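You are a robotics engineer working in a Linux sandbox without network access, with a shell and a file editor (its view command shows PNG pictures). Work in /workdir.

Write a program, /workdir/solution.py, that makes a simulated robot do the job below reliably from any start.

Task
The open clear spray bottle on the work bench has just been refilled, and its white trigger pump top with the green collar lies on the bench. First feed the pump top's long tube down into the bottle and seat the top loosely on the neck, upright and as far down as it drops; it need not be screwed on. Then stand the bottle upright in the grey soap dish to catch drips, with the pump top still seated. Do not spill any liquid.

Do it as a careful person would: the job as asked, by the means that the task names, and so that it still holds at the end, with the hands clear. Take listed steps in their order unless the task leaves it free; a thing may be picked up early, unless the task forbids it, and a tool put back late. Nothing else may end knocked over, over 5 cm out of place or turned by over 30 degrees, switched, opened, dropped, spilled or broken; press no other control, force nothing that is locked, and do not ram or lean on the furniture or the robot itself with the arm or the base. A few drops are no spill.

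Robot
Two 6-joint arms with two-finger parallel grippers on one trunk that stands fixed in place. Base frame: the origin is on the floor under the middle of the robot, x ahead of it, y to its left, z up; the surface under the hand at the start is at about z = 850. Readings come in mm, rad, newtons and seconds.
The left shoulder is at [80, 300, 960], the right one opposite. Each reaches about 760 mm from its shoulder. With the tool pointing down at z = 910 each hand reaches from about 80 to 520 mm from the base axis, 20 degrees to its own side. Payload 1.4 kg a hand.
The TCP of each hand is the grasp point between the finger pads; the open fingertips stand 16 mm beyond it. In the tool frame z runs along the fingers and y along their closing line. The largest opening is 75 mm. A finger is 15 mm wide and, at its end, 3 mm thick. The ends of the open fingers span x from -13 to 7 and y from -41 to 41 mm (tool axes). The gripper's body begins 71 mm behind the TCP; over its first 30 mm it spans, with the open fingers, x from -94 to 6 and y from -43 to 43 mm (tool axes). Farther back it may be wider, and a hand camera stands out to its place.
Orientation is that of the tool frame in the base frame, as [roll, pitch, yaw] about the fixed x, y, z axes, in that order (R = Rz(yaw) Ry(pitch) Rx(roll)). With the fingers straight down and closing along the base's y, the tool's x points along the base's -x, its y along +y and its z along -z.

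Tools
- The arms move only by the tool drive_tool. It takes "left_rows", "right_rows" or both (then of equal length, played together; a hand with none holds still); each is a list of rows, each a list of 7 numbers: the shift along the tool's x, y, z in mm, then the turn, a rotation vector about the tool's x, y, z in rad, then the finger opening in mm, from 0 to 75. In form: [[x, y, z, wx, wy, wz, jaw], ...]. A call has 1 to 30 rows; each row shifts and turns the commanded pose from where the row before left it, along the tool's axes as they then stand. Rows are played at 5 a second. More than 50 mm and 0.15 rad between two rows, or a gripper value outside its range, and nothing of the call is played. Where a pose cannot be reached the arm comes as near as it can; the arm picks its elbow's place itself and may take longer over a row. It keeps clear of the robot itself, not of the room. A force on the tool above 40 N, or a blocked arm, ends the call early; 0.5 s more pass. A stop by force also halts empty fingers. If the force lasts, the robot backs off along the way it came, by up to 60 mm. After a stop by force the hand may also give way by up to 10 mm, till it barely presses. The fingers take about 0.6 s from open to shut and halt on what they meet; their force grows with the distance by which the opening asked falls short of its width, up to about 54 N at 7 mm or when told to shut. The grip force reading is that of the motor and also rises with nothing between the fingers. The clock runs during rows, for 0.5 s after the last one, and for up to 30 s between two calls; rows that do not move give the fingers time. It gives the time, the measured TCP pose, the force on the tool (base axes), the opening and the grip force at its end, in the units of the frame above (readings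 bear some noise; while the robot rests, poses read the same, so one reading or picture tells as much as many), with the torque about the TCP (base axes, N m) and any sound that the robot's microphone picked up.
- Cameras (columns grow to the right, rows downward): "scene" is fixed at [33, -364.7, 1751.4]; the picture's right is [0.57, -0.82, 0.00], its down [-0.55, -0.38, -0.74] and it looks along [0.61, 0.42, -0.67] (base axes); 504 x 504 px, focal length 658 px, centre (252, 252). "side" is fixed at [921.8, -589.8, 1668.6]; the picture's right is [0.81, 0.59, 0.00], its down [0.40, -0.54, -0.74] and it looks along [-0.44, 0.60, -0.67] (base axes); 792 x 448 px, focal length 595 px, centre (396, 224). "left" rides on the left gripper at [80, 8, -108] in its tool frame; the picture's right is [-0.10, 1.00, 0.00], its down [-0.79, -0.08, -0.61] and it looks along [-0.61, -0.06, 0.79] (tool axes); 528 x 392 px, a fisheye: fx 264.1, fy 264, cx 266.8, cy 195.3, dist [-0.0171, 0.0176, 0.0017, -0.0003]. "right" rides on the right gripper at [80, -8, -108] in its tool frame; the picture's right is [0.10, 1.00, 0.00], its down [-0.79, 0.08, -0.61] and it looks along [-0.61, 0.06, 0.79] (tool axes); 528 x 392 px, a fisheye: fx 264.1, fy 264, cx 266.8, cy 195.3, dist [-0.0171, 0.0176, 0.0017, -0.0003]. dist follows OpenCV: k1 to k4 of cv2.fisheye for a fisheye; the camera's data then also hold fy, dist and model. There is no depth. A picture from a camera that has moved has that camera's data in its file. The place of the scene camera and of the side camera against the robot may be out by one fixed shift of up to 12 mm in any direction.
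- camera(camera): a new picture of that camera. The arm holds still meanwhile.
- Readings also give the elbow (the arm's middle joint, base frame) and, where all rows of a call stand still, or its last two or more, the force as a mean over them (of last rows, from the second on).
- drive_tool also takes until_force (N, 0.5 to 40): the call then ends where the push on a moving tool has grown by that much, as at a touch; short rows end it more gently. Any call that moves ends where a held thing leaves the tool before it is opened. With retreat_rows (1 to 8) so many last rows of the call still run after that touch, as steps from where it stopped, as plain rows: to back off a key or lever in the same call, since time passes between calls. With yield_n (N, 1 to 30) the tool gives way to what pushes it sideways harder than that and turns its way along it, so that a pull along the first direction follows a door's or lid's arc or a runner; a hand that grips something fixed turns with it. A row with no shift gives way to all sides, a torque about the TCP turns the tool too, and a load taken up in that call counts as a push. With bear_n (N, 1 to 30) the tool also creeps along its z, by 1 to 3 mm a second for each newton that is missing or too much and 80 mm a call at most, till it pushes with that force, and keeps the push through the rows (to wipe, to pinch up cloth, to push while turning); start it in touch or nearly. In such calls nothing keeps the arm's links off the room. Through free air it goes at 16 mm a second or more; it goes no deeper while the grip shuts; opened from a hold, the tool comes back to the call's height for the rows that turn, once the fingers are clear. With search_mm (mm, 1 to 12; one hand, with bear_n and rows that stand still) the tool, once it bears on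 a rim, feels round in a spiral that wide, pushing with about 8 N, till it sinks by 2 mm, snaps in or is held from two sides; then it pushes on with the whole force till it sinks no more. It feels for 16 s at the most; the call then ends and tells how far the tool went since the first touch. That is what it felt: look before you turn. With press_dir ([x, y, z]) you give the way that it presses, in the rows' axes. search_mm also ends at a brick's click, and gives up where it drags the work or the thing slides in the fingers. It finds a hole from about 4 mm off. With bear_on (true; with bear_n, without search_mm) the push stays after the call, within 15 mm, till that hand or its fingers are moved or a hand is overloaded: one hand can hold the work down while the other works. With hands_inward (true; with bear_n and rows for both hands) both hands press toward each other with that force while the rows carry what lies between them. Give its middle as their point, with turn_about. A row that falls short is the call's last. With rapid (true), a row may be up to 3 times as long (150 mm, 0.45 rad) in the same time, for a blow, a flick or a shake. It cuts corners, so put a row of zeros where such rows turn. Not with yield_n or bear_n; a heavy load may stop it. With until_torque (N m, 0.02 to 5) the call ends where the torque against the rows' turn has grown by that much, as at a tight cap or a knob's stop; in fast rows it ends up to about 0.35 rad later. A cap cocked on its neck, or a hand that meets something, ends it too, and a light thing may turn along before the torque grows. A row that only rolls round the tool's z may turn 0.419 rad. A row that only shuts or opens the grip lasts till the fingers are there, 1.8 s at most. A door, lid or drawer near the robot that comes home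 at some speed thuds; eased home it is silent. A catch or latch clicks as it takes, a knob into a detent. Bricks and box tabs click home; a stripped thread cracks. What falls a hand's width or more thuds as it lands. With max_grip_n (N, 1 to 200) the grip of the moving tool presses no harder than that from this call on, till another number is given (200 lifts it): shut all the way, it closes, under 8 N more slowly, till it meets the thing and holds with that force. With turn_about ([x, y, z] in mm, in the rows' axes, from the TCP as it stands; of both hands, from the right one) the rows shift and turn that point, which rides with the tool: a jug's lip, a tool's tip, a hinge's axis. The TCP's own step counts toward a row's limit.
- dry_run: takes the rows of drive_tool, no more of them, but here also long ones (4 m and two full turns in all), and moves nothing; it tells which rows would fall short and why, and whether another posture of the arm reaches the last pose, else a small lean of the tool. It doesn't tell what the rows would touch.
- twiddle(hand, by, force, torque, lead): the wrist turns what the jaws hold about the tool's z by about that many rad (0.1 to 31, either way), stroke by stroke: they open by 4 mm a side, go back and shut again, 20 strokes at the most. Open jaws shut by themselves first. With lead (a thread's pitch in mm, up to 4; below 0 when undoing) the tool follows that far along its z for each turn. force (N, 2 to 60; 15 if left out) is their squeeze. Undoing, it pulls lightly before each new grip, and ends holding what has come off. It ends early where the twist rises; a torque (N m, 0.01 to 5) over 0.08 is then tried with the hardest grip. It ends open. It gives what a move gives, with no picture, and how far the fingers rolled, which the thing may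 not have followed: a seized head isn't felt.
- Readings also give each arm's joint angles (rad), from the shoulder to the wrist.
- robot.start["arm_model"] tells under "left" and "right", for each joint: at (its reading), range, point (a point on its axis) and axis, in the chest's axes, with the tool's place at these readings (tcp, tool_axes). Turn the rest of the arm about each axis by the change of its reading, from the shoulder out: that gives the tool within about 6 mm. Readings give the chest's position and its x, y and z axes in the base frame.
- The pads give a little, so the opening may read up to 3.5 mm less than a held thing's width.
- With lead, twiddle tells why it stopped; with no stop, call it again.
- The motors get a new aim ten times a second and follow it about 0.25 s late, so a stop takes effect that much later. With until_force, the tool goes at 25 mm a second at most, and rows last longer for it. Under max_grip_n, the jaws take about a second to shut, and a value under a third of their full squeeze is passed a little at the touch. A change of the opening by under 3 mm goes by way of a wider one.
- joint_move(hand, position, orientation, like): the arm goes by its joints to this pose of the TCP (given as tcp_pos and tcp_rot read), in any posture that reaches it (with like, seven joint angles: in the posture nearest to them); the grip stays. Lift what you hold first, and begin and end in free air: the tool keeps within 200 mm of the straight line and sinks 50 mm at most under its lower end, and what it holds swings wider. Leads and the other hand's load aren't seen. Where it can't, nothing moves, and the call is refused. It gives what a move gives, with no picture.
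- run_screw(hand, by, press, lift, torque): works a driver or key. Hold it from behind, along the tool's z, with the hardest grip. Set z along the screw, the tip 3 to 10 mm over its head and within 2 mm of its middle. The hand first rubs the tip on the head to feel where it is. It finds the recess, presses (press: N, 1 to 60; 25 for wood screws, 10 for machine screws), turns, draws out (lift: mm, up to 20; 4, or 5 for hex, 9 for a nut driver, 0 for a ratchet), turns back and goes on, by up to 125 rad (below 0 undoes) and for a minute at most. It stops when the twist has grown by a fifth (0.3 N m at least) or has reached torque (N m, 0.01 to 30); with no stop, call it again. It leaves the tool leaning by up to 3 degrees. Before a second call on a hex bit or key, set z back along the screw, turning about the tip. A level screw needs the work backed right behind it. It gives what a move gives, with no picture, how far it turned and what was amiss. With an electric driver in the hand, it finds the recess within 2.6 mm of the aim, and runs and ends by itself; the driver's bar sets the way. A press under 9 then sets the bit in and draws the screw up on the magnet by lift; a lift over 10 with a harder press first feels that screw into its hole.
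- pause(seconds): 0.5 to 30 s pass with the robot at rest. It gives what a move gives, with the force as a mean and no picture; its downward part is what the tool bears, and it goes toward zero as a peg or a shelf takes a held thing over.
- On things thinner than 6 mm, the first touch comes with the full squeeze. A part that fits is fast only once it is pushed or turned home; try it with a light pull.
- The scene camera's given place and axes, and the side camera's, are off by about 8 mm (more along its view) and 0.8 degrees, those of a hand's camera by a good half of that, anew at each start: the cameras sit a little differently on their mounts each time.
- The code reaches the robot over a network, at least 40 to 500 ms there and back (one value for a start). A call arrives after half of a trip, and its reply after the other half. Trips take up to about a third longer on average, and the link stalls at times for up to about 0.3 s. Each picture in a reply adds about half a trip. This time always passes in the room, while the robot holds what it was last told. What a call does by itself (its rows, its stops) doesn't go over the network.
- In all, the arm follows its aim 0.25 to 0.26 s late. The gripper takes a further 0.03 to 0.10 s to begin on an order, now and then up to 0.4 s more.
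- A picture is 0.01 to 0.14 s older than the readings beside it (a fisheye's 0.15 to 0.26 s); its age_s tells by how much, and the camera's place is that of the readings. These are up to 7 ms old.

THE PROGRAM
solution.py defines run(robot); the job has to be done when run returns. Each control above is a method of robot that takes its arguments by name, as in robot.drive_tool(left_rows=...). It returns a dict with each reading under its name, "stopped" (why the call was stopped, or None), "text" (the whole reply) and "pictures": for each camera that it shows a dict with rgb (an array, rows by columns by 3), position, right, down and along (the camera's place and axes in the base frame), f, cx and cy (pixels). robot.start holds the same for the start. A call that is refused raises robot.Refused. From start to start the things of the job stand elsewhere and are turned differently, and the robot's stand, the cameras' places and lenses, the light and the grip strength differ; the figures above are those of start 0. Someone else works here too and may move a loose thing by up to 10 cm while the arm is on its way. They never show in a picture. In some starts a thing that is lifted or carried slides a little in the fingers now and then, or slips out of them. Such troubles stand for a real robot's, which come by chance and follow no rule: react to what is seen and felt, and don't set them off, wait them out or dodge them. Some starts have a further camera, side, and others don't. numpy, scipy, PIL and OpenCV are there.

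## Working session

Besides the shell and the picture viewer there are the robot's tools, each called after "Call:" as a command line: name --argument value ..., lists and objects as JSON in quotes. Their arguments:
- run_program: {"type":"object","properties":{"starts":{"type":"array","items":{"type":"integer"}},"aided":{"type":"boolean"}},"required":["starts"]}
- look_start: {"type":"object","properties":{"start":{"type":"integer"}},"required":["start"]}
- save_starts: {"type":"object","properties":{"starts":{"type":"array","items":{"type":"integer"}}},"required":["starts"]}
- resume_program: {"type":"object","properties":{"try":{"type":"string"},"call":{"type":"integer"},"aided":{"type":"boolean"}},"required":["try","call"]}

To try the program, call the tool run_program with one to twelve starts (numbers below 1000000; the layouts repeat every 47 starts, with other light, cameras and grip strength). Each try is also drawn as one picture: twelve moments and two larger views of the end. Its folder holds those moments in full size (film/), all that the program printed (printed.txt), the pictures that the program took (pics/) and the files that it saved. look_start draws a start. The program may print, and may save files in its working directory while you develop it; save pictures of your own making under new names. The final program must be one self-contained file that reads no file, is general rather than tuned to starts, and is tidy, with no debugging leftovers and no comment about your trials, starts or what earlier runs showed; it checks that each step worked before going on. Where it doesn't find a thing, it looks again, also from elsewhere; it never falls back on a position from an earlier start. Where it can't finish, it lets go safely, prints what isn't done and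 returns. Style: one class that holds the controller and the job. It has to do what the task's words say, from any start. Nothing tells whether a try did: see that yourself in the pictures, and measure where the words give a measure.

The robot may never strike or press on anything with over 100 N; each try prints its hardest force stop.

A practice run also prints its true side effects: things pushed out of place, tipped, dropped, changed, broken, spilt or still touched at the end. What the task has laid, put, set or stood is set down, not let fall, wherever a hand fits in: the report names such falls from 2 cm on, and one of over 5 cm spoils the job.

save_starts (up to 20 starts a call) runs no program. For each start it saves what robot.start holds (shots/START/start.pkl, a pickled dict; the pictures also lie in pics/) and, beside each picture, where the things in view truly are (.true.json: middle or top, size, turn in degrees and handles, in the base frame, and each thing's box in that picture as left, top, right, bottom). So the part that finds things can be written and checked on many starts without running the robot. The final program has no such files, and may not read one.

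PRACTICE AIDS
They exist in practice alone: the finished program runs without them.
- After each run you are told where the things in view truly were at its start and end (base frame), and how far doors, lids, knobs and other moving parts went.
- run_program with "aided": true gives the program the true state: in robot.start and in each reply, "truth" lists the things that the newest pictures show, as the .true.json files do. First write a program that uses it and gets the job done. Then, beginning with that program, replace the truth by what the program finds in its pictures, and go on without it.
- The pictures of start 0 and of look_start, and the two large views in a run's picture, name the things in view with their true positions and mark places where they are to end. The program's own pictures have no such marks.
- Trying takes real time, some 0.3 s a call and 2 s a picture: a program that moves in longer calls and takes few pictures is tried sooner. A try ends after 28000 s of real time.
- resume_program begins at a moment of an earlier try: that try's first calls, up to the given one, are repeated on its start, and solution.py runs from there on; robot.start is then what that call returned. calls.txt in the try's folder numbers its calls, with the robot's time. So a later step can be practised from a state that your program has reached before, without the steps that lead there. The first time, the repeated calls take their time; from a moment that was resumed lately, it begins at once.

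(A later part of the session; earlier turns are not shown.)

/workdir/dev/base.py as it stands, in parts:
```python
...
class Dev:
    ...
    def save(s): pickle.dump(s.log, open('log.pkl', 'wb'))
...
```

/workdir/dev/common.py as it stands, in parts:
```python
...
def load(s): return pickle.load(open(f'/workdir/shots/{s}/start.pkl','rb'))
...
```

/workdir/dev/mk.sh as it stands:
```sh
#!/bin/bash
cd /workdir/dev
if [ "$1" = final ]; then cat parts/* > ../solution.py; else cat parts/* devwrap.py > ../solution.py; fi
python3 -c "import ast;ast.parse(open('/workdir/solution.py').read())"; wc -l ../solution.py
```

Call:
run_program --starts '[6016,6064,6112,6160,6209,6257,6305,6353,6401,6449,6497,6545]'

```text
start 6016: the program ran to its end; ended at 427 s after 240 calls; force stops 0; side effects: none; picture: runs/044_start6016/film.png
truly, at the start (base frame, mm): spray head middle [512.0, -205.0, 883.0], turned -91.0 degrees; spray bottle middle [735.0, -159.0, 969.0], turned -121.0 degrees; soap dish middle [735.0, 2.0, 862.0], turned 143.0 degrees; trigger middle [511.0, -298.0, 868.0], turned to -0.0 degrees (shut 0.0, open 19.0); spray nozzle middle [511.0, -332.0, 859.0], turned to 90.0 degrees (shut 0.0, open 90.0); middle bench drawer middle [571.0, -270.0, 712.0], slid to 0.0 (shut 0.0, open 340.0); left bench drawer middle [571.0, 257.0, 712.0], slid to 0.0 (shut 0.0, open 340.0); scouring sponge middle [700.0, 300.0, 865.0]; measuring jug middle [754.0, -520.0, 922.0], turned -120.0 degrees
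truly, at the end (base frame, mm): spray head middle [740.0, 5.0, 1013.0], turned 91.0 degrees; spray bottle middle [740.0, 5.0, 978.0], turned -38.0 degrees; soap dish middle [735.0, 2.0, 862.0], turned 143.0 degrees; utility room light switch middle [113.0, 533.0, 1203.0], turned to 7.0 degrees (shut -7.0, open 7.0); bathroom light switch middle [86.0, 533.0, 1203.0], turned to 7.0 degrees (shut -7.0, open 7.0)
truly, parts that move: trigger turns from 0 (shut) to 19 (open) degrees: -0 at the start, -0 to -0 on the way, -0 at the end; spray nozzle turns from 0 (shut) to 90 (open) degrees: 90 at the start, 90 to 90 on the way, 90 at the end; middle bench drawer slides from 0 (shut) to 340 (open) mm: 0 at the start, 0 to 0 on the way, 0 at the end; left bench drawer slides from 0 (shut) to 340 (open) mm: 0 at the start, 0 to 0 on the way, 0 at the end; utility room light switch turns from -7 (shut) to 7 (open) degrees: 7 at the start, 7 to 7 on the way, 7 at the end; bathroom light switch turns from -7 (shut) to 7 (open) degrees: 7 at the start, 7 to 7 on the way, 7 at the end; shower gel bottle flip lid turns from 0 (shut) to 150 (open) degrees: -0 at the start, -0 to -0 on the way, -0 at the end; junior shampoo bottle flip lid turns from 0 (shut) to 150 (open) degrees: -0 at the start, -0 to -0 on the way, -0 at the end
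Done: the bottle stands in the dish with its top seated.

start 6064: the program ran to its end; ended at 357 s after 212 calls; force stops 0; side effects: none; picture: runs/044_start6064/film.png
truly, at the start (base frame, mm): spray head middle [442.0, -155.0, 883.0], turned -91.0 degrees; spray bottle middle [642.0, -220.0, 969.0], turned -152.0 degrees; soap dish middle [664.0, 85.0, 862.0], turned -161.0 degrees; spray nozzle middle [441.0, -282.0, 859.0], turned to 90.0 degrees (shut 0.0, open 90.0); trigger middle [441.0, -248.0, 868.0], turned to -0.0 degrees (shut 0.0, open 19.0); left bench drawer middle [521.0, 307.0, 712.0], slid to 0.0 (shut 0.0, open 340.0); scouring sponge middle [650.0, 350.0, 865.0]; middle bench drawer middle [521.0, -220.0, 712.0], slid to 0.0 (shut 0.0, open 340.0); measuring jug middle [684.0, -470.0, 922.0], turned -120.0 degrees; bar of soap middle [810.0, 310.0, 865.0], turned -75.0 degrees; nail brush middle [810.0, 450.0, 867.0], turned -70.0 degrees
truly, at the end (base frame, mm): spray head middle [666.0, 87.0, 1013.0], turned -2.0 degrees; spray bottle middle [666.0, 87.0, 978.0], turned -164.0 degrees; soap dish middle [664.0, 85.0, 862.0], turned -161.0 degrees; scouring sponge middle [650.0, 350.0, 865.0]; measuring jug middle [684.0, -470.0, 922.0], turned -120.0 degrees
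truly, parts that move: spray nozzle turns from 0 (shut) to 90 (open) degrees: 90 at the start, 90 to 90 on the way, 90 at the end; trigger turns from 0 (shut) to 19 (open) degrees: -0 at the start, -0 to -0 on the way, -0 at the end; left bench drawer slides from 0 (shut) to 340 (open) mm: 0 at the start, 0 to 0 on the way, 0 at the end; middle bench drawer slides from 0 (shut) to 340 (open) mm: 0 at the start, 0 to 0 on the way, 0 at the end; utility room light switch turns from -7 (shut) to 7 (open) degrees: 7 at the start, 7 to 7 on the way, 7 at the end; bathroom light switch turns from -7 (shut) to 7 (open) degrees: 7 at the start, 7 to 7 on the way, 7 at the end; shower gel bottle flip lid turns from 0 (shut) to 150 (open) degrees: -0 at the start, -0 to -0 on the way, -0 at the end; soap dispenser pump slides from 0 (shut) to 13 (open) mm: -0 at the start, -0 to -0 on the way, -0 at the end
advance: the bottle is not seen where it was
Done: the bottle stands in the dish with its top seated.

start 6112: the program ran to its end; ended at 310 s after 200 calls; force stops 0; side effects: none; picture: runs/044_start6112/film.png
truly, at the start (base frame, mm): spray head middle [437.0, -155.0, 883.0], turned -91.0 degrees; spray bottle middle [649.0, -130.0, 969.0], turned 81.0 degrees; soap dish middle [606.0, 39.0, 862.0], turned -76.0 degrees; spray nozzle middle [436.0, -282.0, 859.0], turned to 90.0 degrees (shut 0.0, open 90.0); trigger middle [436.0, -248.0, 868.0], turned to -0.0 degrees (shut 0.0, open 19.0); left bench drawer middle [521.0, 307.0, 712.0], slid to 0.0 (shut 0.0, open 340.0); scouring sponge middle [650.0, 350.0, 865.0]; middle bench drawer middle [521.0, -220.0, 712.0], slid to 0.0 (shut 0.0, open 340.0); measuring jug middle [679.0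, -470.0, 922.0], turned -120.0 degrees; bar of soap middle [810.0, 310.0, 865.0], turned -75.0 degrees; nail brush middle [810.0, 450.0, 867.0], turned -70.0 degrees
truly, at the end (base frame, mm): spray head middle [607.0, 44.0, 1013.0], turned 46.0 degrees; spray bottle middle [607.0, 43.0, 978.0], turned 108.0 degrees; soap dish middle [606.0, 39.0, 862.0], turned -76.0 degrees; utility room light switch middle [63.0, 583.0, 1203.0], turned to 7.0 degrees (shut -7.0, open 7.0); bathroom light switch middle [36.0, 583.0, 1203.0], turned to 7.0 degrees (shut -7.0, open 7.0); scouring sponge middle [650.0, 350.0, 865.0]; trigger middle [630.0, 67.0, 1102.0], turned to -0.0 degrees (shut 0.0, open 19.0); spray nozzle middle [640.0, 78.0, 1134.0], turned to 89.8 degrees (shut 0.0, open 90.0); measuring jug middle [679.0, -470.0, 922.0], turned -120.0 degrees
truly, parts that move: spray nozzle turns from 0 (shut) to 90 (open) degrees: 90 at the start, 89.8 to 90 on the way, 89.8 at the end; trigger turns from 0 (shut) to 19 (open) degrees: -0 at the start, -0 to -0 on the way, -0 at the end; left bench drawer slides from 0 (shut) to 340 (open) mm: 0 at the start, 0 to 0 on the way, 0 at the end; middle bench drawer slides from 0 (shut) to 340 (open) mm: 0 at the start, 0 to 0 on the way, 0 at the end; utility room light switch turns from -7 (shut) to 7 (open) degrees: 7 at the start, 7 to 7 on the way, 7 at the end; bathroom light switch turns from -7 (shut) to 7 (open) degrees: 7 at the start, 7 to 7 on the way, 7 at the end; junior shampoo bottle flip lid turns from 0 (shut) to 150 (open) degrees: -0 at the start, -0 to -0 on the way, -0 at the end; shower gel bottle flip lid turns from 0 (shut) to 150 (open) degrees: -0 at the start, -0 to -0 on the way, -0 at the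 end
Done: the bottle stands in the dish with its top seated.

start 6160: the program ran to its end; ended at 360 s after 283 calls; force stops 0; side effects: none; picture: runs/044_start6160/film.png
truly, at the start (base frame, mm): spray head middle [487.0, -55.0, 883.0], turned -91.0 degrees; spray bottle middle [625.0, -91.0, 969.0], turned -170.0 degrees; soap dish middle [633.0, 68.0, 862.0], turned -22.0 degrees; spray nozzle middle [486.0, -182.0, 859.0], turned to 90.0 degrees (shut 0.0, open 90.0); trigger middle [486.0, -148.0, 868.0], turned to -0.0 degrees (shut 0.0, open 19.0); left bench drawer middle [621.0, 407.0, 712.0], slid to 0.0 (shut 0.0, open 340.0); middle bench drawer middle [621.0, -120.0, 712.0], slid to 0.0 (shut 0.0, open 340.0); measuring jug middle [728.0, -370.0, 922.0], turned -120.0 degrees; scouring sponge middle [750.0, 450.0, 865.0]; bottle brush middle [613.0, -700.0, 882.0], turned -88.0 degrees; right bench drawer middle [621.0, -647.0, 712.0], slid to 0.0 (shut 0.0, open 340.0)
truly, at the end (base frame, mm): spray head middle [632.0, 68.0, 1013.0], turned -3.0 degrees; spray bottle middle [631.0, 68.0, 978.0], turned 166.0 degrees; soap dish middle [633.0, 68.0, 862.0], turned -22.0 degrees; utility room light switch middle [163.0, 683.0, 1203.0], turned to 7.0 degrees (shut -7.0, open 7.0); bathroom light switch middle [136.0, 683.0, 1203.0], turned to 7.0 degrees (shut -7.0, open 7.0); trigger middle [665.0, 66.0, 1102.0], turned to -0.0 degrees (shut 0.0, open 19.0)
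truly, parts that move: spray nozzle turns from 0 (shut) to 90 (open) degrees: 90 at the start, 90 to 90 on the way, 90 at the end; trigger turns from 0 (shut) to 19 (open) degrees: -0 at the start, -0 to -0 on the way, -0 at the end; left bench drawer slides from 0 (shut) to 340 (open) mm: 0 at the start, 0 to 0 on the way, 0 at the end; middle bench drawer slides from 0 (shut) to 340 (open) mm: 0 at the start, 0 to 0 on the way, 0 at the end; right bench drawer slides from 0 (shut) to 340 (open) mm: 0 at the start, 0 to 0 on the way, 0 at the end; utility room light switch turns from -7 (shut) to 7 (open) degrees: 7 at the start, 7 to 7 on the way, 7 at the end; bathroom light switch turns from -7 (shut) to 7 (open) degrees: 7 at the start, 7 to 7 on the way, 7 at the end
advance: the bottle has slid down in the fingers
advance: the bottle has slid down in the fingers
Done: the bottle stands in the dish with its top seated.

start 6209: the program ran to its end; ended at 226 s after 187 calls; force stops 0; side effects: none; picture: runs/044_start6209/film.png
truly, at the start (base frame, mm): spray head middle [515.0, -155.0, 883.0], turned -91.0 degrees; spray bottle middle [591.0, -196.0, 969.0], turned -71.0 degrees; soap dish middle [570.0, 83.0, 862.0], turned 108.0 degrees; spray nozzle middle [514.0, -282.0, 859.0], turned to 90.0 degrees (shut 0.0, open 90.0); trigger middle [514.0, -248.0, 868.0], turned to -0.0 degrees (shut 0.0, open 19.0); left bench drawer middle [571.0, 307.0, 712.0], slid to 0.0 (shut 0.0, open 340.0); middle bench drawer middle [571.0, -220.0, 712.0], slid to 0.0 (shut 0.0, open 340.0); scouring sponge middle [700.0, 350.0, 865.0]; measuring jug middle [756.0, -470.0, 922.0], turned -120.0 degrees
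truly, at the end (base frame, mm): spray head middle [572.0, 85.0, 1013.0], turned 1.0 degrees; spray bottle middle [572.0, 85.0, 978.0], turned -75.0 degrees; soap dish middle [570.0, 83.0, 862.0], turned 108.0 degrees; utility room light switch middle [113.0, 583.0, 1203.0], turned to 7.0 degrees (shut -7.0, open 7.0); trigger middle [605.0, 85.0, 1102.0], turned to -0.0 degrees (shut 0.0, open 19.0); spray nozzle middle [620.0, 86.0, 1134.0], turned to 90.0 degrees (shut 0.0, open 90.0)
truly, parts that move: spray nozzle turns from 0 (shut) to 90 (open) degrees: 90 at the start, 90 to 90 on the way, 90 at the end; trigger turns from 0 (shut) to 19 (open) degrees: -0 at the start, -0 to -0 on the way, -0 at the end; left bench drawer slides from 0 (shut) to 340 (open) mm: 0 at the start, 0 to 0 on the way, 0 at the end; middle bench drawer slides from 0 (shut) to 340 (open) mm: 0 at the start, 0 to 0 on the way, 0 at the end; utility room light switch turns from -7 (shut) to 7 (open) degrees: 7 at the start, 7 to 7 on the way, 7 at the end; bathroom light switch turns from -7 (shut) to 7 (open) degrees: 7 at the start, 7 to 7 on the way, 7 at the end
Done: the bottle stands in the dish with its top seated.

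start 6257: the program ran to its end; ended at 314 s after 233 calls; force stops 0; side effects: none; picture: runs/044_start6257/film.png
truly, at the start (base frame, mm): spray head middle [499.0, -56.0, 883.0], turned -91.0 degrees; spray bottle middle [584.0, -107.0, 969.0], turned -132.0 degrees; soap dish middle [625.0, 131.0, 862.0], turned -9.0 degrees; spray nozzle middle [498.0, -183.0, 859.0], turned to 90.0 degrees (shut 0.0, open 90.0); trigger middle [498.0, -149.0, 868.0], turned to -0.0 degrees (shut 0.0, open 19.0); left bench drawer middle [521.0, 307.0, 712.0], slid to 0.0 (shut 0.0, open 340.0); middle bench drawer middle [521.0, -220.0, 712.0], slid to 0.0 (shut 0.0, open 340.0); scouring sponge middle [650.0, 350.0, 865.0]; measuring jug middle [740.0, -372.0, 922.0], turned -120.0 degrees; bar of soap middle [810.0, 310.0, 865.0], turned -75.0 degrees; nail brush middle [810.0, 450.0, 867.0], turned -70.0 degrees; bottle brush middle [625.0, -701.0, 882.0], turned -88.0 degrees
truly, at the end (base frame, mm): spray head middle [622.0, 133.0, 1013.0], turned 104.0 degrees; spray bottle middle [622.0, 132.0, 978.0], turned -12.0 degrees; soap dish middle [625.0, 131.0, 862.0], turned -9.0 degrees; spray nozzle middle [611.0, 179.0, 1134.0], turned to 90.0 degrees (shut 0.0, open 90.0); trigger middle [614.0, 165.0, 1102.0], turned to -0.0 degrees (shut 0.0, open 19.0); utility room light switch middle [63.0, 583.0, 1203.0], turned to 7.0 degrees (shut -7.0, open 7.0); bathroom light switch middle [36.0, 583.0, 1203.0], turned to 7.0 degrees (shut -7.0, open 7.0); scouring sponge middle [650.0, 350.0, 865.0]
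truly, parts that move: spray nozzle turns from 0 (shut) to 90 (open) degrees: 90 at the start, 90 to 90 on the way, 90 at the end; trigger turns from 0 (shut) to 19 (open) degrees: -0 at the start, -0 to -0 on the way, -0 at the end; left bench drawer slides from 0 (shut) to 340 (open) mm: 0 at the start, 0 to 0 on the way, 0 at the end; middle bench drawer slides from 0 (shut) to 340 (open) mm: 0 at the start, 0 to 0 on the way, 0 at the end; utility room light switch turns from -7 (shut) to 7 (open) degrees: 7 at the start, 7 to 7 on the way, 7 at the end; bathroom light switch turns from -7 (shut) to 7 (open) degrees: 7 at the start, 7 to 7 on the way, 7 at the end; soap dispenser pump slides from 0 (shut) to 13 (open) mm: -0 at the start, -0 to -0 on the way, -0 at the end
Done: the bottle stands in the dish with its top seated.

start 6305: the program ran to its end; ended at 257 s after 188 calls; force stops 0; side effects: none; picture: runs/044_start6305/film.png
truly, at the start (base frame, mm): spray head middle [549.0, -163.0, 883.0], turned -91.0 degrees; spray bottle middle [699.0, -133.0, 969.0], turned 120.0 degrees; soap dish middle [661.0, 36.0, 862.0], turned 8.0 degrees; spray nozzle middle [548.0, -290.0, 859.0], turned to 90.0 degrees (shut 0.0, open 90.0); trigger middle [548.0, -256.0, 868.0], turned to -0.0 degrees (shut 0.0, open 19.0); left bench drawer middle [571.0, 357.0, 712.0], slid to 0.0 (shut 0.0, open 340.0); middle bench drawer middle [571.0, -170.0, 712.0], slid to 0.0 (shut 0.0, open 340.0); scouring sponge middle [700.0, 400.0, 865.0]; measuring jug middle [790.0, -478.0, 922.0], turned -120.0 degrees
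truly, at the end (base frame, mm): spray head middle [660.0, 41.0, 1013.0], turned 53.0 degrees; spray bottle middle [660.0, 40.0, 978.0], turned -171.0 degrees; soap dish middle [661.0, 36.0, 862.0], turned 8.0 degrees
truly, parts that move: spray nozzle turns from 0 (shut) to 90 (open) degrees: 90 at the start, 90 to 90 on the way, 90 at the end; trigger turns from 0 (shut) to 19 (open) degrees: -0 at the start, -0 to -0 on the way, -0 at the end; left bench drawer slides from 0 (shut) to 340 (open) mm: 0 at the start, 0 to 0 on the way, 0 at the end; middle bench drawer slides from 0 (shut) to 340 (open) mm: 0 at the start, 0 to 0 on the way, 0 at the end; utility room light switch turns from -7 (shut) to 7 (open) degrees: 7 at the start, 7 to 7 on the way, 7 at the end; bathroom light switch turns from -7 (shut) to 7 (open) degrees: 7 at the start, 7 to 7 on the way, 7 at the end; shower gel bottle flip lid turns from 0 (shut) to 150 (open) degrees: -0 at the start, -0 to -0 on the way, -0 at the end
Done: the bottle stands in the dish with its top seated.

start 6353: the program ran to its end; ended at 266 s after 184 calls; force stops 0; side effects: none; picture: runs/044_start6353/film.png
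truly, at the start (base frame, mm): spray head middle [499.0, -97.0, 883.0], turned -91.0 degrees; spray bottle middle [610.0, -149.0, 969.0], turned 160.0 degrees; soap dish middle [596.0, 113.0, 862.0], turned -94.0 degrees; spray nozzle middle [498.0, -224.0, 859.0], turned to 90.0 degrees (shut 0.0, open 90.0); trigger middle [498.0, -190.0, 868.0], turned to -0.0 degrees (shut 0.0, open 19.0); middle bench drawer middle [521.0, -270.0, 712.0], slid to 0.0 (shut 0.0, open 340.0); left bench drawer middle [521.0, 257.0, 712.0], slid to 0.0 (shut 0.0, open 340.0); scouring sponge middle [650.0, 300.0, 865.0]; measuring jug middle [740.0, -413.0, 922.0], turned -120.0 degrees; bar of soap middle [810.0, 260.0, 865.0], turned -75.0 degrees; nail brush middle [810.0, 400.0, 867.0], turned -70.0 degrees
truly, at the end (base frame, mm): spray head middle [591.0, 114.0, 1013.0], turned 125.0 degrees; spray bottle middle [591.0, 114.0, 978.0], turned -82.0 degrees; soap dish middle [596.0, 113.0, 862.0], turned -94.0 degrees; spray nozzle middle [564.0, 153.0, 1134.0], turned to 90.0 degrees (shut 0.0, open 90.0); utility room light switch middle [63.0, 533.0, 1203.0], turned to 7.0 degrees (shut -7.0, open 7.0); trigger middle [572.0, 141.0, 1102.0], turned to -0.0 degrees (shut 0.0, open 19.0); bathroom light switch middle [36.0, 533.0, 1203.0], turned to 7.0 degrees (shut -7.0, open 7.0); scouring sponge middle [650.0, 300.0, 865.0]
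truly, parts that move: spray nozzle turns from 0 (shut) to 90 (open) degrees: 90 at the start, 90 to 90 on the way, 90 at the end; trigger turns from 0 (shut) to 19 (open) degrees: -0 at the start, -0 to -0 on the way, -0 at the end; middle bench drawer slides from 0 (shut) to 340 (open) mm: 0 at the start, 0 to 0 on the way, 0 at the end; left bench drawer slides from 0 (shut) to 340 (open) mm: 0 at the start, 0 to 0 on the way, 0 at the end; utility room light switch turns from -7 (shut) to 7 (open) degrees: 7 at the start, 7 to 7 on the way, 7 at the end; bathroom light switch turns from -7 (shut) to 7 (open) degrees: 7 at the start, 7 to 7 on the way, 7 at the end; soap dispenser pump slides from 0 (shut) to 13 (open) mm: -0 at the start, -0 to -0 on the way, -0 at the end
Done: the bottle stands in the dish with its top seated.

start 6401: the program ran to its end; ended at 224 s after 180 calls; force stops 0; side effects: none; picture: runs/044_start6401/film.png
truly, at the start (base frame, mm): spray head middle [463.0, -55.0, 883.0], turned -91.0 degrees; spray bottle middle [677.0, -113.0, 969.0], turned -21.0 degrees; soap dish middle [580.0, 87.0, 862.0], turned 143.0 degrees; spray nozzle middle [462.0, -182.0, 859.0], turned to 90.0 degrees (shut 0.0, open 90.0); trigger middle [462.0, -148.0, 868.0], turned to -0.0 degrees (shut 0.0, open 19.0); left bench drawer middle [621.0, 407.0, 712.0], slid to 0.0 (shut 0.0, open 340.0); measuring jug middle [705.0, -370.0, 922.0], turned -120.0 degrees; middle bench drawer middle [621.0, -120.0, 712.0], slid to 0.0 (shut 0.0, open 340.0); scouring sponge middle [750.0, 450.0, 865.0]; bottle brush middle [589.0, -700.0, 882.0], turned -88.0 degrees; right bench drawer middle [621.0, -647.0, 712.0], slid to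 0.0 (shut 0.0, open 340.0)
truly, at the end (base frame, mm): spray head middle [584.0, 88.0, 1013.0], turned -8.0 degrees; spray bottle middle [584.0, 88.0, 978.0], turned -42.0 degrees; soap dish middle [580.0, 87.0, 862.0], turned 143.0 degrees; trigger middle [617.0, 84.0, 1102.0], turned to -0.0 degrees (shut 0.0, open 19.0); spray nozzle middle [631.0, 81.0, 1134.0], turned to 90.0 degrees (shut 0.0, open 90.0); measuring jug middle [705.0, -370.0, 922.0], turned -120.0 degrees
truly, parts that move: spray nozzle turns from 0 (shut) to 90 (open) degrees: 90 at the start, 90 to 90 on the way, 90 at the end; trigger turns from 0 (shut) to 19 (open) degrees: -0 at the start, -0 to -0 on the way, -0 at the end; left bench drawer slides from 0 (shut) to 340 (open) mm: 0 at the start, 0 to 0 on the way, 0 at the end; middle bench drawer slides from 0 (shut) to 340 (open) mm: 0 at the start, 0 to 0 on the way, 0 at the end; right bench drawer slides from 0 (shut) to 340 (open) mm: 0 at the start, 0 to 0 on the way, 0 at the end; utility room light switch turns from -7 (shut) to 7 (open) degrees: 7 at the start, 7 to 7 on the way, 7 at the end; bathroom light switch turns from -7 (shut) to 7 (open) degrees: 7 at the start, 7 to 7 on the way, 7 at the end
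Done: the bottle stands in the dish with its top seated.

start 6449: the program ran to its end; ended at 280 s after 181 calls; force stops 0; side effects: none; picture: runs/044_start6449/film.png
truly, at the start (base frame, mm): spray head middle [449.0, -97.0, 883.0], turned -91.0 degrees; spray bottle middle [549.0, -92.0, 969.0], turned -37.0 degrees; soap dish middle [634.0, 133.0, 862.0], turned 123.0 degrees; trigger middle [448.0, -190.0, 868.0], turned to -0.0 degrees (shut 0.0, open 19.0); left bench drawer middle [471.0, 307.0, 712.0], slid to 0.0 (shut 0.0, open 340.0); middle bench drawer middle [471.0, -220.0, 712.0], slid to 0.0 (shut 0.0, open 340.0); scouring sponge middle [600.0, 350.0, 865.0]; measuring jug middle [690.0, -412.0, 922.0], turned -120.0 degrees; bar of soap middle [760.0, 310.0, 865.0], turned -75.0 degrees; nail brush middle [760.0, 450.0, 867.0], turned -70.0 degrees; oil vial middle [820.0, -150.0, 879.0], turned -90.0 degrees; vial cap middle [820.0, -150.0, 904.0], turned -90.0 degrees
truly, at the end (base frame, mm): spray head middle [639.0, 131.0, 1013.0], turned -1.0 degrees; spray bottle middle [638.0, 131.0, 978.0], turned -57.0 degrees; soap dish middle [634.0, 133.0, 862.0], turned 123.0 degrees; scouring sponge middle [600.0, 350.0, 865.0]; trigger middle [672.0, 130.0, 1102.0], turned to -0.0 degrees (shut 0.0, open 19.0); measuring jug middle [690.0, -412.0, 922.0], turned -120.0 degrees; spray nozzle middle [686.0, 130.0, 1134.0], turned to 90.0 degrees (shut 0.0, open 90.0); left bench drawer middle [471.0, 307.0, 712.0], slid to 0.0 (shut 0.0, open 340.0)
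truly, parts that move: trigger turns from 0 (shut) to 19 (open) degrees: -0 at the start, -0 to -0 on the way, -0 at the end; left bench drawer slides from 0 (shut) to 340 (open) mm: 0 at the start, 0 to 0 on the way, 0 at the end; middle bench drawer slides from 0 (shut) to 340 (open) mm: 0 at the start, 0 to 0 on the way, 0 at the end; spray nozzle turns from 0 (shut) to 90 (open) degrees: 90 at the start, 90 to 90 on the way, 90 at the end; shower gel bottle flip lid turns from 0 (shut) to 150 (open) degrees: -0 at the start, -0 to -0 on the way, -0 at the end; soap dispenser pump slides from 0 (shut) to 13 (open) mm: -0 at the start, -0 to -0 on the way, -0 at the end; utility room light switch turns from -7 (shut) to 7 (open) degrees: 7 at the start, 7 to 7 on the way, 7 at the end; bathroom light switch turns from -7 (shut) to 7 (open) degrees: 7 at the start, 7 to 7 on the way, 7 at the end
Done: the bottle stands in the dish with its top seated.

start 6497: the program ran to its end; ended at 751 s after 558 calls; force stops 0; side effects: none; picture: runs/044_start6497/film.png
truly, at the start (base frame, mm): spray head middle [496.0, -155.0, 883.0], turned -91.0 degrees; spray bottle middle [749.0, -145.0, 969.0], turned -168.0 degrees; soap dish middle [567.0, 117.0, 862.0], turned 152.0 degrees; spray nozzle middle [495.0, -282.0, 859.0], turned to 90.0 degrees (shut 0.0, open 90.0); trigger middle [495.0, -248.0, 868.0], turned to -0.0 degrees (shut 0.0, open 19.0); left bench drawer middle [621.0, 307.0, 712.0], slid to 0.0 (shut 0.0, open 340.0); scouring sponge middle [750.0, 350.0, 865.0]; middle bench drawer middle [621.0, -220.0, 712.0], slid to 0.0 (shut 0.0, open 340.0)
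truly, at the end (base frame, mm): spray head middle [572.0, 115.0, 1013.0], turned -34.0 degrees; spray bottle middle [572.0, 116.0, 978.0], turned 150.0 degrees; soap dish middle [567.0, 117.0, 862.0], turned 152.0 degrees; utility room light switch middle [163.0, 583.0, 1203.0], turned to 7.0 degrees (shut -7.0, open 7.0); bathroom light switch middle [136.0, 583.0, 1203.0], turned to 7.0 degrees (shut -7.0, open 7.0); trigger middle [600.0, 97.0, 1102.0], turned to -0.0 degrees (shut 0.0, open 19.0); spray nozzle middle [612.0, 89.0, 1134.0], turned to 90.0 degrees (shut 0.0, open 90.0)
truly, parts that move: spray nozzle turns from 0 (shut) to 90 (open) degrees: 90 at the start, 90 to 90 on the way, 90 at the end; trigger turns from 0 (shut) to 19 (open) degrees: -0 at the start, -0 to -0 on the way, -0 at the end; left bench drawer slides from 0 (shut) to 340 (open) mm: 0 at the start, 0 to 0 on the way, 0 at the end; middle bench drawer slides from 0 (shut) to 340 (open) mm: 0 at the start, 0 to 0 on the way, 0 at the end; utility room light switch turns from -7 (shut) to 7 (open) degrees: 7 at the start, 7 to 7 on the way, 7 at the end; bathroom light switch turns from -7 (shut) to 7 (open) degrees: 7 at the start, 7 to 7 on the way, 7 at the end
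advance: the bottle does not come down in the dish
advance: the bottle does not come down in the dish
advance: the bottle does not come down in the dish
advance: the bottle does not come down in the dish
Done: the bottle stands in the dish with its top seated.

start 6545: the program ran to its end; ended at 326 s after 246 calls; force stops 0; side effects: none; picture: runs/044_start6545/film.png
truly, at the start (base frame, mm): spray head middle [549.0, -46.0, 883.0], turned -91.0 degrees; spray bottle middle [736.0, -121.0, 969.0], turned 79.0 degrees; soap dish middle [747.0, 166.0, 862.0], turned -82.0 degrees; spray nozzle middle [548.0, -173.0, 859.0], turned to 90.0 degrees (shut 0.0, open 90.0); trigger middle [548.0, -139.0, 868.0], turned to -0.0 degrees (shut 0.0, open 19.0); left bench drawer middle [571.0, 307.0, 712.0], slid to 0.0 (shut 0.0, open 340.0); middle bench drawer middle [571.0, -220.0, 712.0], slid to 0.0 (shut 0.0, open 340.0); scouring sponge middle [700.0, 350.0, 865.0]; measuring jug middle [790.0, -362.0, 922.0], turned -120.0 degrees
truly, at the end (base frame, mm): spray head middle [752.0, 162.0, 1013.0], turned 36.0 degrees; spray bottle middle [751.0, 161.0, 978.0], turned 97.0 degrees; soap dish middle [747.0, 166.0, 862.0], turned -82.0 degrees; utility room light switch middle [113.0, 583.0, 1203.0], turned to 7.0 degrees (shut -7.0, open 7.0); bathroom light switch middle [86.0, 583.0, 1203.0], turned to 7.0 degrees (shut -7.0, open 7.0)
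truly, parts that move: spray nozzle turns from 0 (shut) to 90 (open) degrees: 90 at the start, 90 to 90 on the way, 90 at the end; trigger turns from 0 (shut) to 19 (open) degrees: -0 at the start, -0 to -0 on the way, -0 at the end; left bench drawer slides from 0 (shut) to 340 (open) mm: 0 at the start, 0 to 0 on the way, 0 at the end; middle bench drawer slides from 0 (shut) to 340 (open) mm: 0 at the start, 0 to 0 on the way, 0 at the end; utility room light switch turns from -7 (shut) to 7 (open) degrees: 7 at the start, 7 to 7 on the way, 7 at the end; bathroom light switch turns from -7 (shut) to 7 (open) degrees: 7 at the start, 7 to 7 on the way, 7 at the end; soap dispenser pump slides from 0 (shut) to 13 (open) mm: -0 at the start, -0 to -0 on the way, -0 at the end
Done: the bottle stands in the dish with its top seated.
```

View /workdir/runs/044_start6497/film.png

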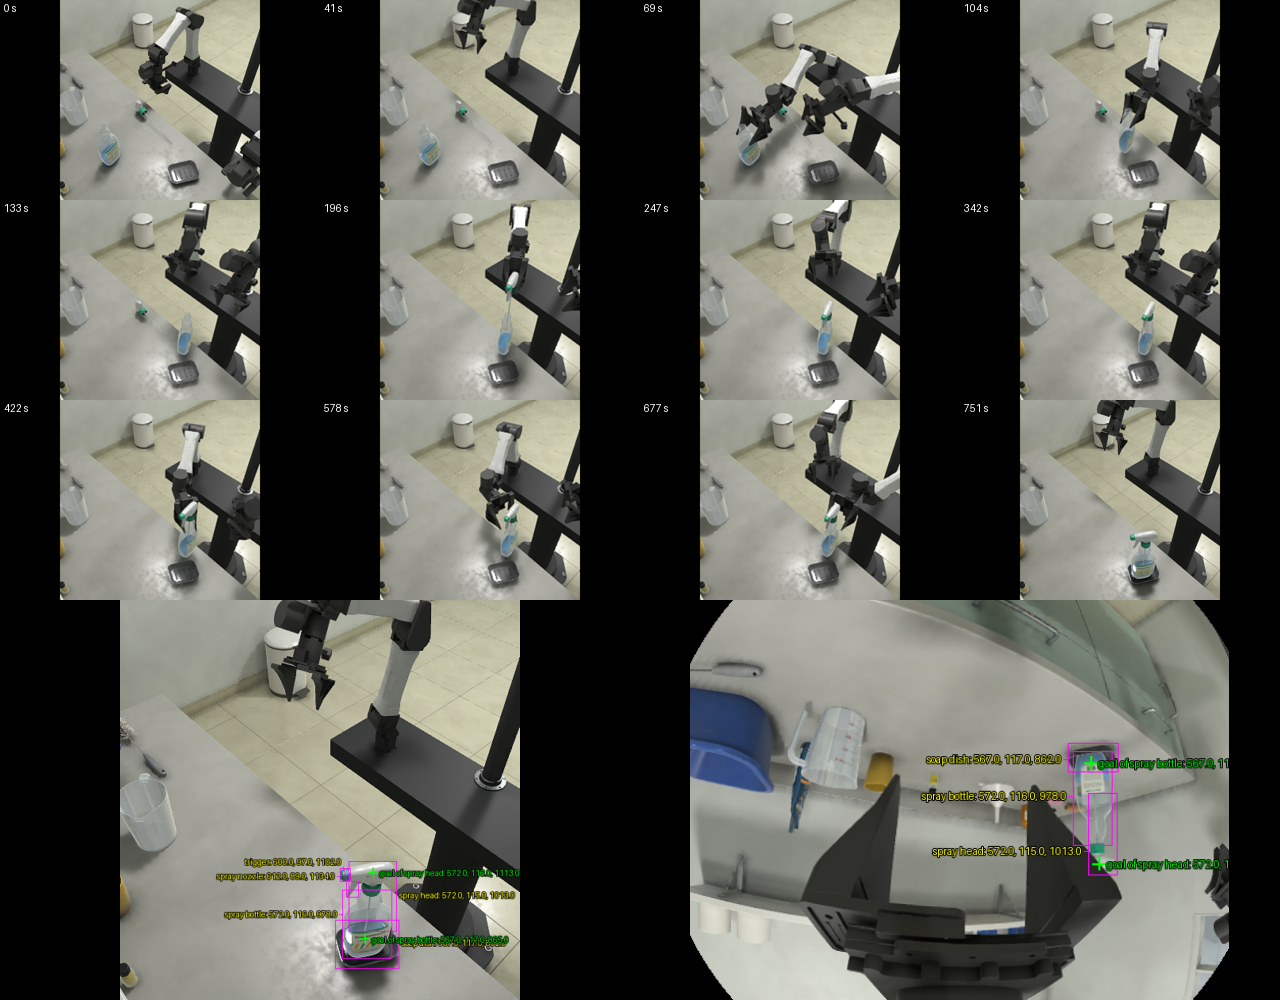

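```bash
cd /workdir/runs/044_start6497; ls; ls pics | wc -l; ls film; wc calls.txt; sed -n 150,165p calls.txt | cut -c1-400; cat ../../dev/devwrap.py | head -120
```

```text
calls.txt
film
film.png
pics
printed.txt
solution.py
448
00_0s.png
01_41s.png
02_69s.png
03_104s.png
04_133s.png
05_196s.png
06_247s.png
07_342s.png
08_422s.png
09_578s.png
10_677s.png
11_751s.png
  558  2232 11766 calls.txt
150 207.5 s drive_tool
151 208.7 s drive_tool
152 208.8 s camera
153 209.2 s camera
154 210.4 s drive_tool
155 210.6 s camera
156 211.0 s camera
157 213.2 s drive_tool
158 216.2 s drive_tool
159 220.7 s drive_tool
160 221.8 s drive_tool
161 223.1 s drive_tool
162 225.6 s drive_tool
163 228.8 s drive_tool
164 232.5 s drive_tool
165 235.0 s drive_tool


import pickle as _pickle, traceback as _tb
np.set_printoptions(suppress=True, linewidth=200, precision=1)
class Proxy:
    def __init__(s, r):
        s._r = r; s.start = r.start; s.Refused = r.Refused; s.log = []; s.t = {}; s.f = open('dbg.txt', 'w'); s._up('start', {}, r.start)
    def _up(s, n, k, o):
        s.fresh = {a['name']: a for a in o.get('truth') or []}; s.t.update(s.fresh)
        s.log.append((n, k, {**o, 'pictures': None, 'truth': {n: a for n, a in s.fresh.items() if 'spray' in n or n in ('trigger', 'soap dish')}}))
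    def note(s, *a): print(len(s.log) - 1, *a, file=s.f, flush=True)
    def __getattr__(s, n):
        def f(**k):
            o = getattr(s._r, n)(**k); s._up(n, k, o)
            ex = [l for l in o['text'].split('\n') if not l.startswith(('left_', 'right_', 'chest', 'clock', 'right joints', 'left joints', 'taken')) and 'stops so far' not in l]
            if ex or o.get('stopped'): s.note('   !!', o.get('stopped'), ex)
            return o
        return f
    def true(s, thing):
        J = SprayBottleJob; t = s.fresh
        n = {'bottle': 'spray bottle', 'neck': 'spray bottle', 'dish': 'soap dish'}.get(thing)
        if n:
            a = s.t.get(n)
            return a and J.frame(a['centre'][:2] + [a['foot_top_z'][0]], (0, 0, np.radians(a['yaw'])))
        if not all(k in t for k in ('spray nozzle', 'trigger', 'spray head')): return None
        x = np.array(t['spray nozzle']['axis']); y = np.array(t['trigger']['axis'])
        loc = np.array([[0, 0, 0], [40.6, 0, 120.3], [29.9, 0, 112.2], [47.6, 0, 120.3]])
        w = np.array([t['spray head']['centre'], t['spray nozzle']['pivot'], t['trigger']['pivot'], t['spray nozzle']['centre']])
        R = Rotation.align_vectors(np.vstack([w - w.mean(0), 100 * x, 100 * y]), np.vstack([loc - loc.mean(0), [100, 0, 0], [0, 100, 0]]))[0]
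        return J.frame(w.mean(0) + R.apply([0, 0, 79.5] - loc.mean(0)), R.as_rotvec())
class Dev(SprayBottleJob):
    def __init__(s, r): super().__init__(r); s.fits = []; s.views = {}; s.ctx = []
    def look(s, hand):
        v = super().look(hand); v['i'] = len(s.robot.log) - 1; v['true'] = {t: s.robot.true(t) for t in ('bottle', 'dish', 'top')}; s.views[v['i']] = {**v, 'rgb': cv2.imencode('.png', v['rgb'])[1]}; return v
    def e(s, thing, T=None, G=None):
        T = s.where.get(thing) if T is None else T; G = s.robot.true(thing) if G is None else G
        if T is None or G is None: return '?'
        r = np.degrees(s.turn_of(inv(G) @ T)) if thing in ('top', 'cap', 'collar') else [(s.heading_of(T[:3, 0]) - s.heading_of(G[:3, 0]) + 90) % 180 - 90]
        return 'err ' + ' '.join('%.1f' % x for x in (T - G)[:3, 3]) + ' / ' + ' '.join('%.0f' % x for x in r)
    def fit(s, shape, views, start, spread):
        T, q = super().fit(shape, views, start, spread); s.fits.append((s.ctx[-1], shape, [v['i'] for v in views], start, spread, T, q)); return T, q
    def tip(s, V):
        t = [v['true']['top'] for v in V if v['true']['top'] is not None]; b = V[-1]['true']['bottle']
        if s.held != 'top' or not t or b is None: return ''
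        p = s.placed(t[-1], (6, 0, -217)) - b[:3, 3] - RIM * UP
        return 'tip %s' % p if norm(p) < 50 else ''
    def rel(s):
        b, t, d = (s.robot.true(k) for k in ('bottle', 'top', 'dish'))
        if b is None: return ''
        return 'TRUE bottle %s tilt %s' % (b[:3, 3], s.robot.t['spray bottle']['tilt']) + ('' if t is None else ' top-b %s tilt %.0f' % ((t - b)[:3, 3], s.tilt_of(t))) + (' in dish %s %.0f' % ((inv(d) @ b)[:3, 3], s.heading_of((inv(d) @ b)[:3, 0])) if d is not None and s.apart(d, b)[0] < 90 else '')
def _wrap(name, show):
    base = getattr(SprayBottleJob, name)
    def f(s, *a, **k):
        s.ctx.append(name); n = len(s.fits); o = 'FAILED'
        try: o = base(s, *a, **k); return o
        finally:
            s.ctx.pop()
            try: t = show(s, o, *a, *([k['refine']] if 'refine' in k else []))
            except Exception as e: t = repr(e)
            if t is not None: s.robot.note(name + ('!FAILED' if isinstance(o, str) else ''), t, *(['q', *['%.2f' % f[-1] for f in s.fits[n:][:14]]] if name in _Q else []))
    f.__name__ = name; setattr(Dev, name, f)
_Q = ('locate', 'locate_top', 'confirm', 'check_hold')
_h = lambda s: '%s %s' % (s.holds[s.held][:3, 3], np.degrees(s.turn_of(s.turned('y', 90) @ s.holds[s.held]))) if s.held else ''
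for _n, _s in dict(
    calibrate=lambda s, o, v: (o, {h: np.degrees(s.joint_error[h]) for h in SIDE}), map_clutter=lambda s, o, v: (s.bench_edge, len(s.clutter)),
    locate=lambda s, o, t, v: f'{t} {o} {s.where[t][:3, 3]} {s.e(t)}', locate_top=lambda s, o, v: f'{o} {s.where["top"][:3, 3]} {s.e("top")} depth {s.tube_depth():.1f}',
    confirm=lambda s, o, t, v, r=True: f'{t} {s.e(t)} moved {s.apart(s.fits[-1][3], s.fits[-1 if isinstance(o, str) or not r else -2][5])[0]:.1f}', check_hold=lambda s, o, v: f'{_h(s)} {s.e(s.held)} {s.tip(v)}',
    sight_neck=lambda s, o, *a: f'{o} est {(s.where["top"] - s.where["bottle"])[:3, 3]} {s.rel()}', pick=lambda s, o, p: f'{p.thing} {p.hand} gap {s.gap(p.hand)} {_h(s)} {s.e(p.thing)}',
    release=lambda s, o: s.rel(), lower=lambda s, o, g: f'{s.where[s.held][2, 3] - g[2, 3]:.1f} {s.rel()}', seat_collar=lambda s, o, *g: f'{s.tube_depth():.1f} {s.rel()}',
    plan_feeding=lambda s, o, *a: o and f'{o.hand} {o.goal}', lift=lambda s, o, h: f'{h} {s.e(s.held)}', carry_bottle=lambda s, o, *w: f'{s.e("bottle")} {s.rel()}',
    settle=lambda s, o, h, g, *a: '%s %.1f' % ((s.pose(h) - g)[:3, 3], np.degrees(s.apart(s.pose(h), g)[1])) if s.apart(s.pose(h), g)[0] > (a[0] if a else 2) else None,
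    advance=lambda s, o: f'{o} t={s.reading["clock"]}', recover=lambda s, o, g: g).items(): _wrap(_n, _s)
def run(robot):
    r = Proxy(robot); j = Dev(r)
    try: globals().get('experiment', Dev.run)(j)
    except Exception: r.note(_tb.format_exc()); raise
    finally:
        _pickle.dump(dict(log=r.log, fits=j.fits, views=j.views,
                          state={k: getattr(j, k) for k in ('joint_error', 'base_error', 'mount_error', 'unblocked', 'where', 'clutter', 'bench_edge')}), open('dev.pkl', 'wb'))
```

```bash
cd /workdir/runs/044_start6497; awk '{printf "%s:%s:%s ", $1, $2, substr($4,1,1)} NR%20==0{print ""}' calls.txt | sed -n 9,16p; ls pics | head -4; ls pics | grep png | sed -n 75,130p | tr '\n' ' '; cat pics/$(ls pics | grep json | sed -n 100p); cat ../../dev/mkresume.py; cat ../../dev/lib.py | head -60
```

```text
161:223.1:d 162:225.6:d 163:228.8:d 164:232.5:d 165:235.0:d 166:235.2:c 167:235.5:c 168:237.4:d 169:237.6:c 170:237.9:c 171:239.9:d 172:240.2:c 173:240.5:c 174:244.3:d 175:247.1:d 176:247.3:c 177:247.6:c 178:250.4:d 179:253.7:d 180:253.9:c 
181:254.2:c 182:256.4:d 183:257.6:d 184:258.7:d 185:259.8:d 186:260.0:c 187:260.3:c 188:262.5:d 189:263.7:d 190:263.9:c 191:264.2:c 192:268.0:d 193:269.6:d 194:271.3:d 195:272.6:d 196:272.8:c 197:273.1:c 198:275.4:d 199:276.9:d 200:278.0:d 
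201:280.1:d 202:280.4:c 203:280.7:c 204:282.8:d 205:284.5:d 206:286.1:d 207:287.6:d 208:289.1:d 209:290.2:d 210:290.4:c 211:290.7:c 212:292.1:d 213:293.6:d 214:295.0:d 215:296.1:d 216:298.2:d 217:298.4:c 218:298.7:c 219:299.1:c 220:299.4:c 
221:301.4:d 222:303.1:d 223:304.5:d 224:306.4:d 225:306.6:c 226:306.9:c 227:309.5:d 228:311.4:d 229:313.3:d 230:315.2:d 231:317.2:d 232:318.3:d 233:318.5:c 234:318.8:c 235:320.9:d 236:322.4:d 237:323.6:d 238:323.8:c 239:324.1:c 240:325.4:d 
241:327.6:d 242:329.1:d 243:330.4:d 244:332.9:d 245:335.4:d 246:339.2:d 247:341.7:d 248:341.9:c 249:342.2:c 250:344.0:d 251:344.2:c 252:344.6:c 253:346.6:d 254:346.8:c 255:347.1:c 256:351.0:d 257:353.7:d 258:353.9:c 259:354.2:c 260:356.9:d 
261:360.4:d 262:360.7:c 263:361.0:c 264:363.1:d 265:364.3:d 266:365.4:d 267:366.5:d 268:366.7:c 269:367.0:c 270:369.2:d 271:370.3:d 272:370.5:c 273:370.9:c 274:374.5:d 275:376.6:d 276:378.3:d 277:379.6:d 278:379.9:c 279:380.2:c 280:382.6:d 
281:384.1:d 282:385.2:d 283:387.3:d 284:387.5:c 285:387.8:c 286:390.0:d 287:391.5:d 288:393.0:d 289:394.5:d 290:396.1:d 291:397.2:d 292:397.4:c 293:397.7:c 294:399.6:d 295:400.8:d 296:402.1:d 297:404.0:d 298:404.2:c 299:404.5:c 300:405.1:c 
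301:405.4:c 302:407.3:d 303:409.3:d 304:410.8:d 305:412.9:d 306:413.1:c 307:413.4:c 308:415.9:d 309:418.1:d 310:420.0:d 311:421.9:d 312:423.0:d 313:423.2:c 314:423.6:c 315:425.7:d 316:427.2:d 317:428.3:d 318:428.5:c 319:428.8:c 320:430.3:d 
000_left.json
000_left.png
000_right.json
000_right.png
182_left.png 183_right.png 195_left.png 196_right.png 198_left.png 199_right.png 201_left.png 202_right.png 206_left.png 207_right.png 210_left.png 211_right.png 216_left.png 217_right.png 221_left.png 222_right.png 227_left.png 228_right.png 234_left.png 235_right.png 243_left.png 244_right.png 250_left.png 251_right.png 252_left.png 253_right.png 259_left.png 260_right.png 267_left.png 268_right.png 273_left.png 274_right.png 284_left.png 285_right.png 287_left.png 288_right.png 290_left.png 291_right.png 294_left.png 295_right.png 299_left.png 300_right.png 305_left.png 306_right.png 309_left.png 310_right.png 316_left.png 317_right.png 322_left.png 323_right.png 330_left.png 331_right.png 337_left.png 338_right.png 339_left.png 340_right.png {"position": [483.6, 67.2, 940.3], "right": [-0.3967, 0.9141, -0.0845], "down": [-0.6071, -0.1922, 0.771], "along": [0.6886, 0.3572, 0.6311], "f": 264.1, "cx": 266.8, "cy": 195.3, "fy": 264.0, "dist": [-0.0171, 0.0176, 0.0017, -0.0003], "model": "fisheye", "age_s": 0.227}# mkresume.py RUN PICKCALL THING HAND [experiment file] : solution that resumes with the job's state as after that pick
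from lib import *
import sys,zlib,base64,subprocess
S=build('1','2','3','4'); R=Run(S,sys.argv[1]); i=int(sys.argv[2]); th,h=sys.argv[3:5]; j=R.j
W={}
for f in R.fits:
    if max(f[2])<=i and f[-1]>float(os.environ.get('Q',.6)): W['top' if f[1]=='cap' else f[1]]=f[5]
j.where=W; j.reading=[o for _,_,o in R.log[:i+1] if 'right_tcp_pos' in o][-1]; T=j.pose(h)
st=dict(R.state,where=W,holder=h,held=th,holds={p:np.linalg.inv(T)@W[p] for p in j.cargo(th)},grip=np.linalg.inv(W[th])@T,taken_from=W[th],jaw={k:0 if k==h else 75. for k in S.SIDE})
st['load']={k:sum(S.WEIGHT[p] for p in st['holds'])*(k==h) for k in S.SIDE}
subprocess.run('./mk.sh')
body=open(sys.argv[5]).read() if len(sys.argv)>5 else f'''    j.prepare=lambda:j.attempt(j.place_{th})
    j.run()
'''
open('/workdir/solution.py','a').write(f'''
def experiment(j):
    import zlib,base64
    j.__dict__.update(_pickle.loads(zlib.decompress(base64.b64decode({base64.b64encode(zlib.compress(pickle.dumps(st)))!r}))))
    [j.renew_command(h) for h in SIDE]; j.follow_hand()
'''+body)
from common import *
import types
def build(*pats):
    src=''.join(open(f).read() for p in pats for f in sorted(glob.glob('/workdir/dev/parts/'+p+'*')))
    m=types.ModuleType('sol'); open('/tmp/sol_build.py','w').write(src); exec(compile(src,'/tmp/sol_build.py','exec'),m.__dict__); return m
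class Fake:
    def __init__(s,start): s.start=start
    class Refused(Exception): pass
def replay(S,name,ncal=18):
    """job object calibrated from the log, and all hand views with truth and tool poses"""
    L=runlog(name); f=Fake(L[0][2]); j=S.SprayBottleJob(f); V=[]; t={a['name']:a for a in L[0][2].get('truth') or []}
    for i,(n,k,o) in enumerate(L):
        if 'right_tcp_pos' in o: j.reading=o
        fresh={a['name']:a for a in o.get('truth') or []}; t={**t,**fresh}
        if n=='camera' and k['camera'] in('left','right'):
            f.camera=lambda camera,o=o:o
            v=j.look(k['camera']); v.update(i=i,t=t,fresh=fresh,reading=j.reading); V.append(v)
    c=f'/tmp/cal_{name}.pkl'
    if not os.path.exists(c):
        j.calibrate(V[:ncal]); pickle.dump((j.joint_error,j.base_error,j.mount_error,j.unblocked,[v['pose'] for v in V[:ncal]]),open(c,'wb'))
    j.joint_error,j.base_error,j.mount_error,j.unblocked,P=pickle.load(open(c,'rb'))
    for n,v in enumerate(V):
        v['pose']=P[n] if n<len(P) else j.camera_pose(v); j.reading=v['reading']; v['tools']={h:j.pose(h) for h in('left','right')}
    return j,V
def tpose(t,name):
    a=t[name]; T=np.eye(4); T[:3,:3]=Rot.from_euler('z',a['yaw'],True).as_matrix(); T[:3,3]=a['centre'][:2]+[a['foot_top_z'][0]]; return T
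def ttop(t):
    p,R=toppose(t); T=np.eye(4); T[:3,:3]=R; T[:3,3]=p+R@[4,0,-3.5]; return T
def rect(v,T,ax,ar,br,s,grid=10,off=(0,0,0)):
    return rectify(v,T[:3,3]+T[:3,:3]@off,T[:3,ax[0]],T[:3,ax[1]],ar,br,s,v['pose'][:3,:3],v['pose'][:3,3],grid)
def draw(j,v,items,s=1):
    im=cv2.resize(v['rgb'],None,fx=s,fy=s,interpolation=cv2.INTER_CUBIC)
    for parts,T in items:
        if T is None: continue
        for p in parts:
            for u in j.outline(p,v,T)[1]: cv2.circle(im,tuple(np.int32((u+.5)*s)),0 if s<2 else 1,(255,0,0),-1)
    return np.ascontiguousarray(im[::-1,::-1])
def err(j,T,G,sym=False):
    if T is None: return None
    d=T[:3,3]-G[:3,3]; r=np.degrees(j.turn_of(np.linalg.inv(G)@T))
    if sym: r=np.array([0,0,(j.heading_of(T[:3,0])-j.heading_of(G[:3,0])+90)%180-90])
    return ' '.join('%5.1f'%x for x in np.r_[d,r[2:] if sym else r])
def tr(t): return {'bottle':tpose(t,'spray bottle'),'dish':tpose(t,'soap dish'),'top':ttop(t)}
class Run:
    def __init__(s,S,name):
        s.dir=sorted(glob.glob(f'/workdir/runs/*{name}'))[-1]; s.__dict__.update(pickle.load(open(s.dir+'/dev.pkl','rb')))
        s.j=S.SprayBottleJob(Fake(s.log[0][2])); s.j.__dict__.update(s.state)
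    def view(s,i):
        v=dict(s.views[i]); v['rgb']=cv2.imdecode(v['rgb'],1)
        s.j.reading=[o for n,k,o in s.log[:i+1] if 'right_tcp_pos' in o][-1]; o={'left':'right','right':'left'}[v['hand']]
        v.setdefault('other_arm',s.j.arm_balls(o,s.j.pose(o))[:7]); return v
    def show(s,i,half=None,z=1,centre=None,tint=False):
        v=s.view(i); F={}
        for f in s.fits:
            if i in f[2] and (f[1] not in F or f[-1]>F[f[1]][-1]): F[f[1]]=f
        if tint: m=s.j.maps(v); v['rgb']=np.dstack([np.uint8(np.clip(80+m['tint']*1200,0,255)*(.4+.6*m['free']))]*3)
        SH=s.j.fit.__globals__['SHAPES']
        im=draw(s.j,v,[(SH[k],f[5]) for k,f in F.items()],z)
        if half:
            u=(np.array([527,391])-s.j.project(v,centre if centre is not None else list(F.values())[-1][5][:3,3]))*z
```

```bash
cd /workdir/runs/044_start6497; cat > /tmp/m.py <<'E'
import sys,json
from PIL import Image, ImageDraw
d=sys.argv[1]; names=sys.argv[3:]
W=3; ims=[]
out=Image.new('RGB',(528*W,392*((len(names)+W-1)//W)))
for i,n in enumerate(names):
    im=Image.open(f'{d}/pics/{n}.png').convert('RGB').rotate(180); ImageDraw.Draw(im).text((5,5),n,fill=(255,0,0)); out.paste(im,(528*(i%W),392*(i//W)))
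    print(n,json.load(open(f'{d}/pics/{n}.json'))['position'])
out.save(sys.argv[2])
E
python /tmp/m.py . /tmp/a.png 210_left 243_left 250_left 211_right 244_right 251_right
```

```text
210_left [245.2, 269.5, 1147.4]
243_left [306.5, 282.9, 1105.1]
250_left [306.5, 283.0, 1104.8]
211_right [459.8, -141.1, 934.0]
244_right [476.4, 62.9, 970.3]
251_right [483.6, 67.2, 940.3]
```

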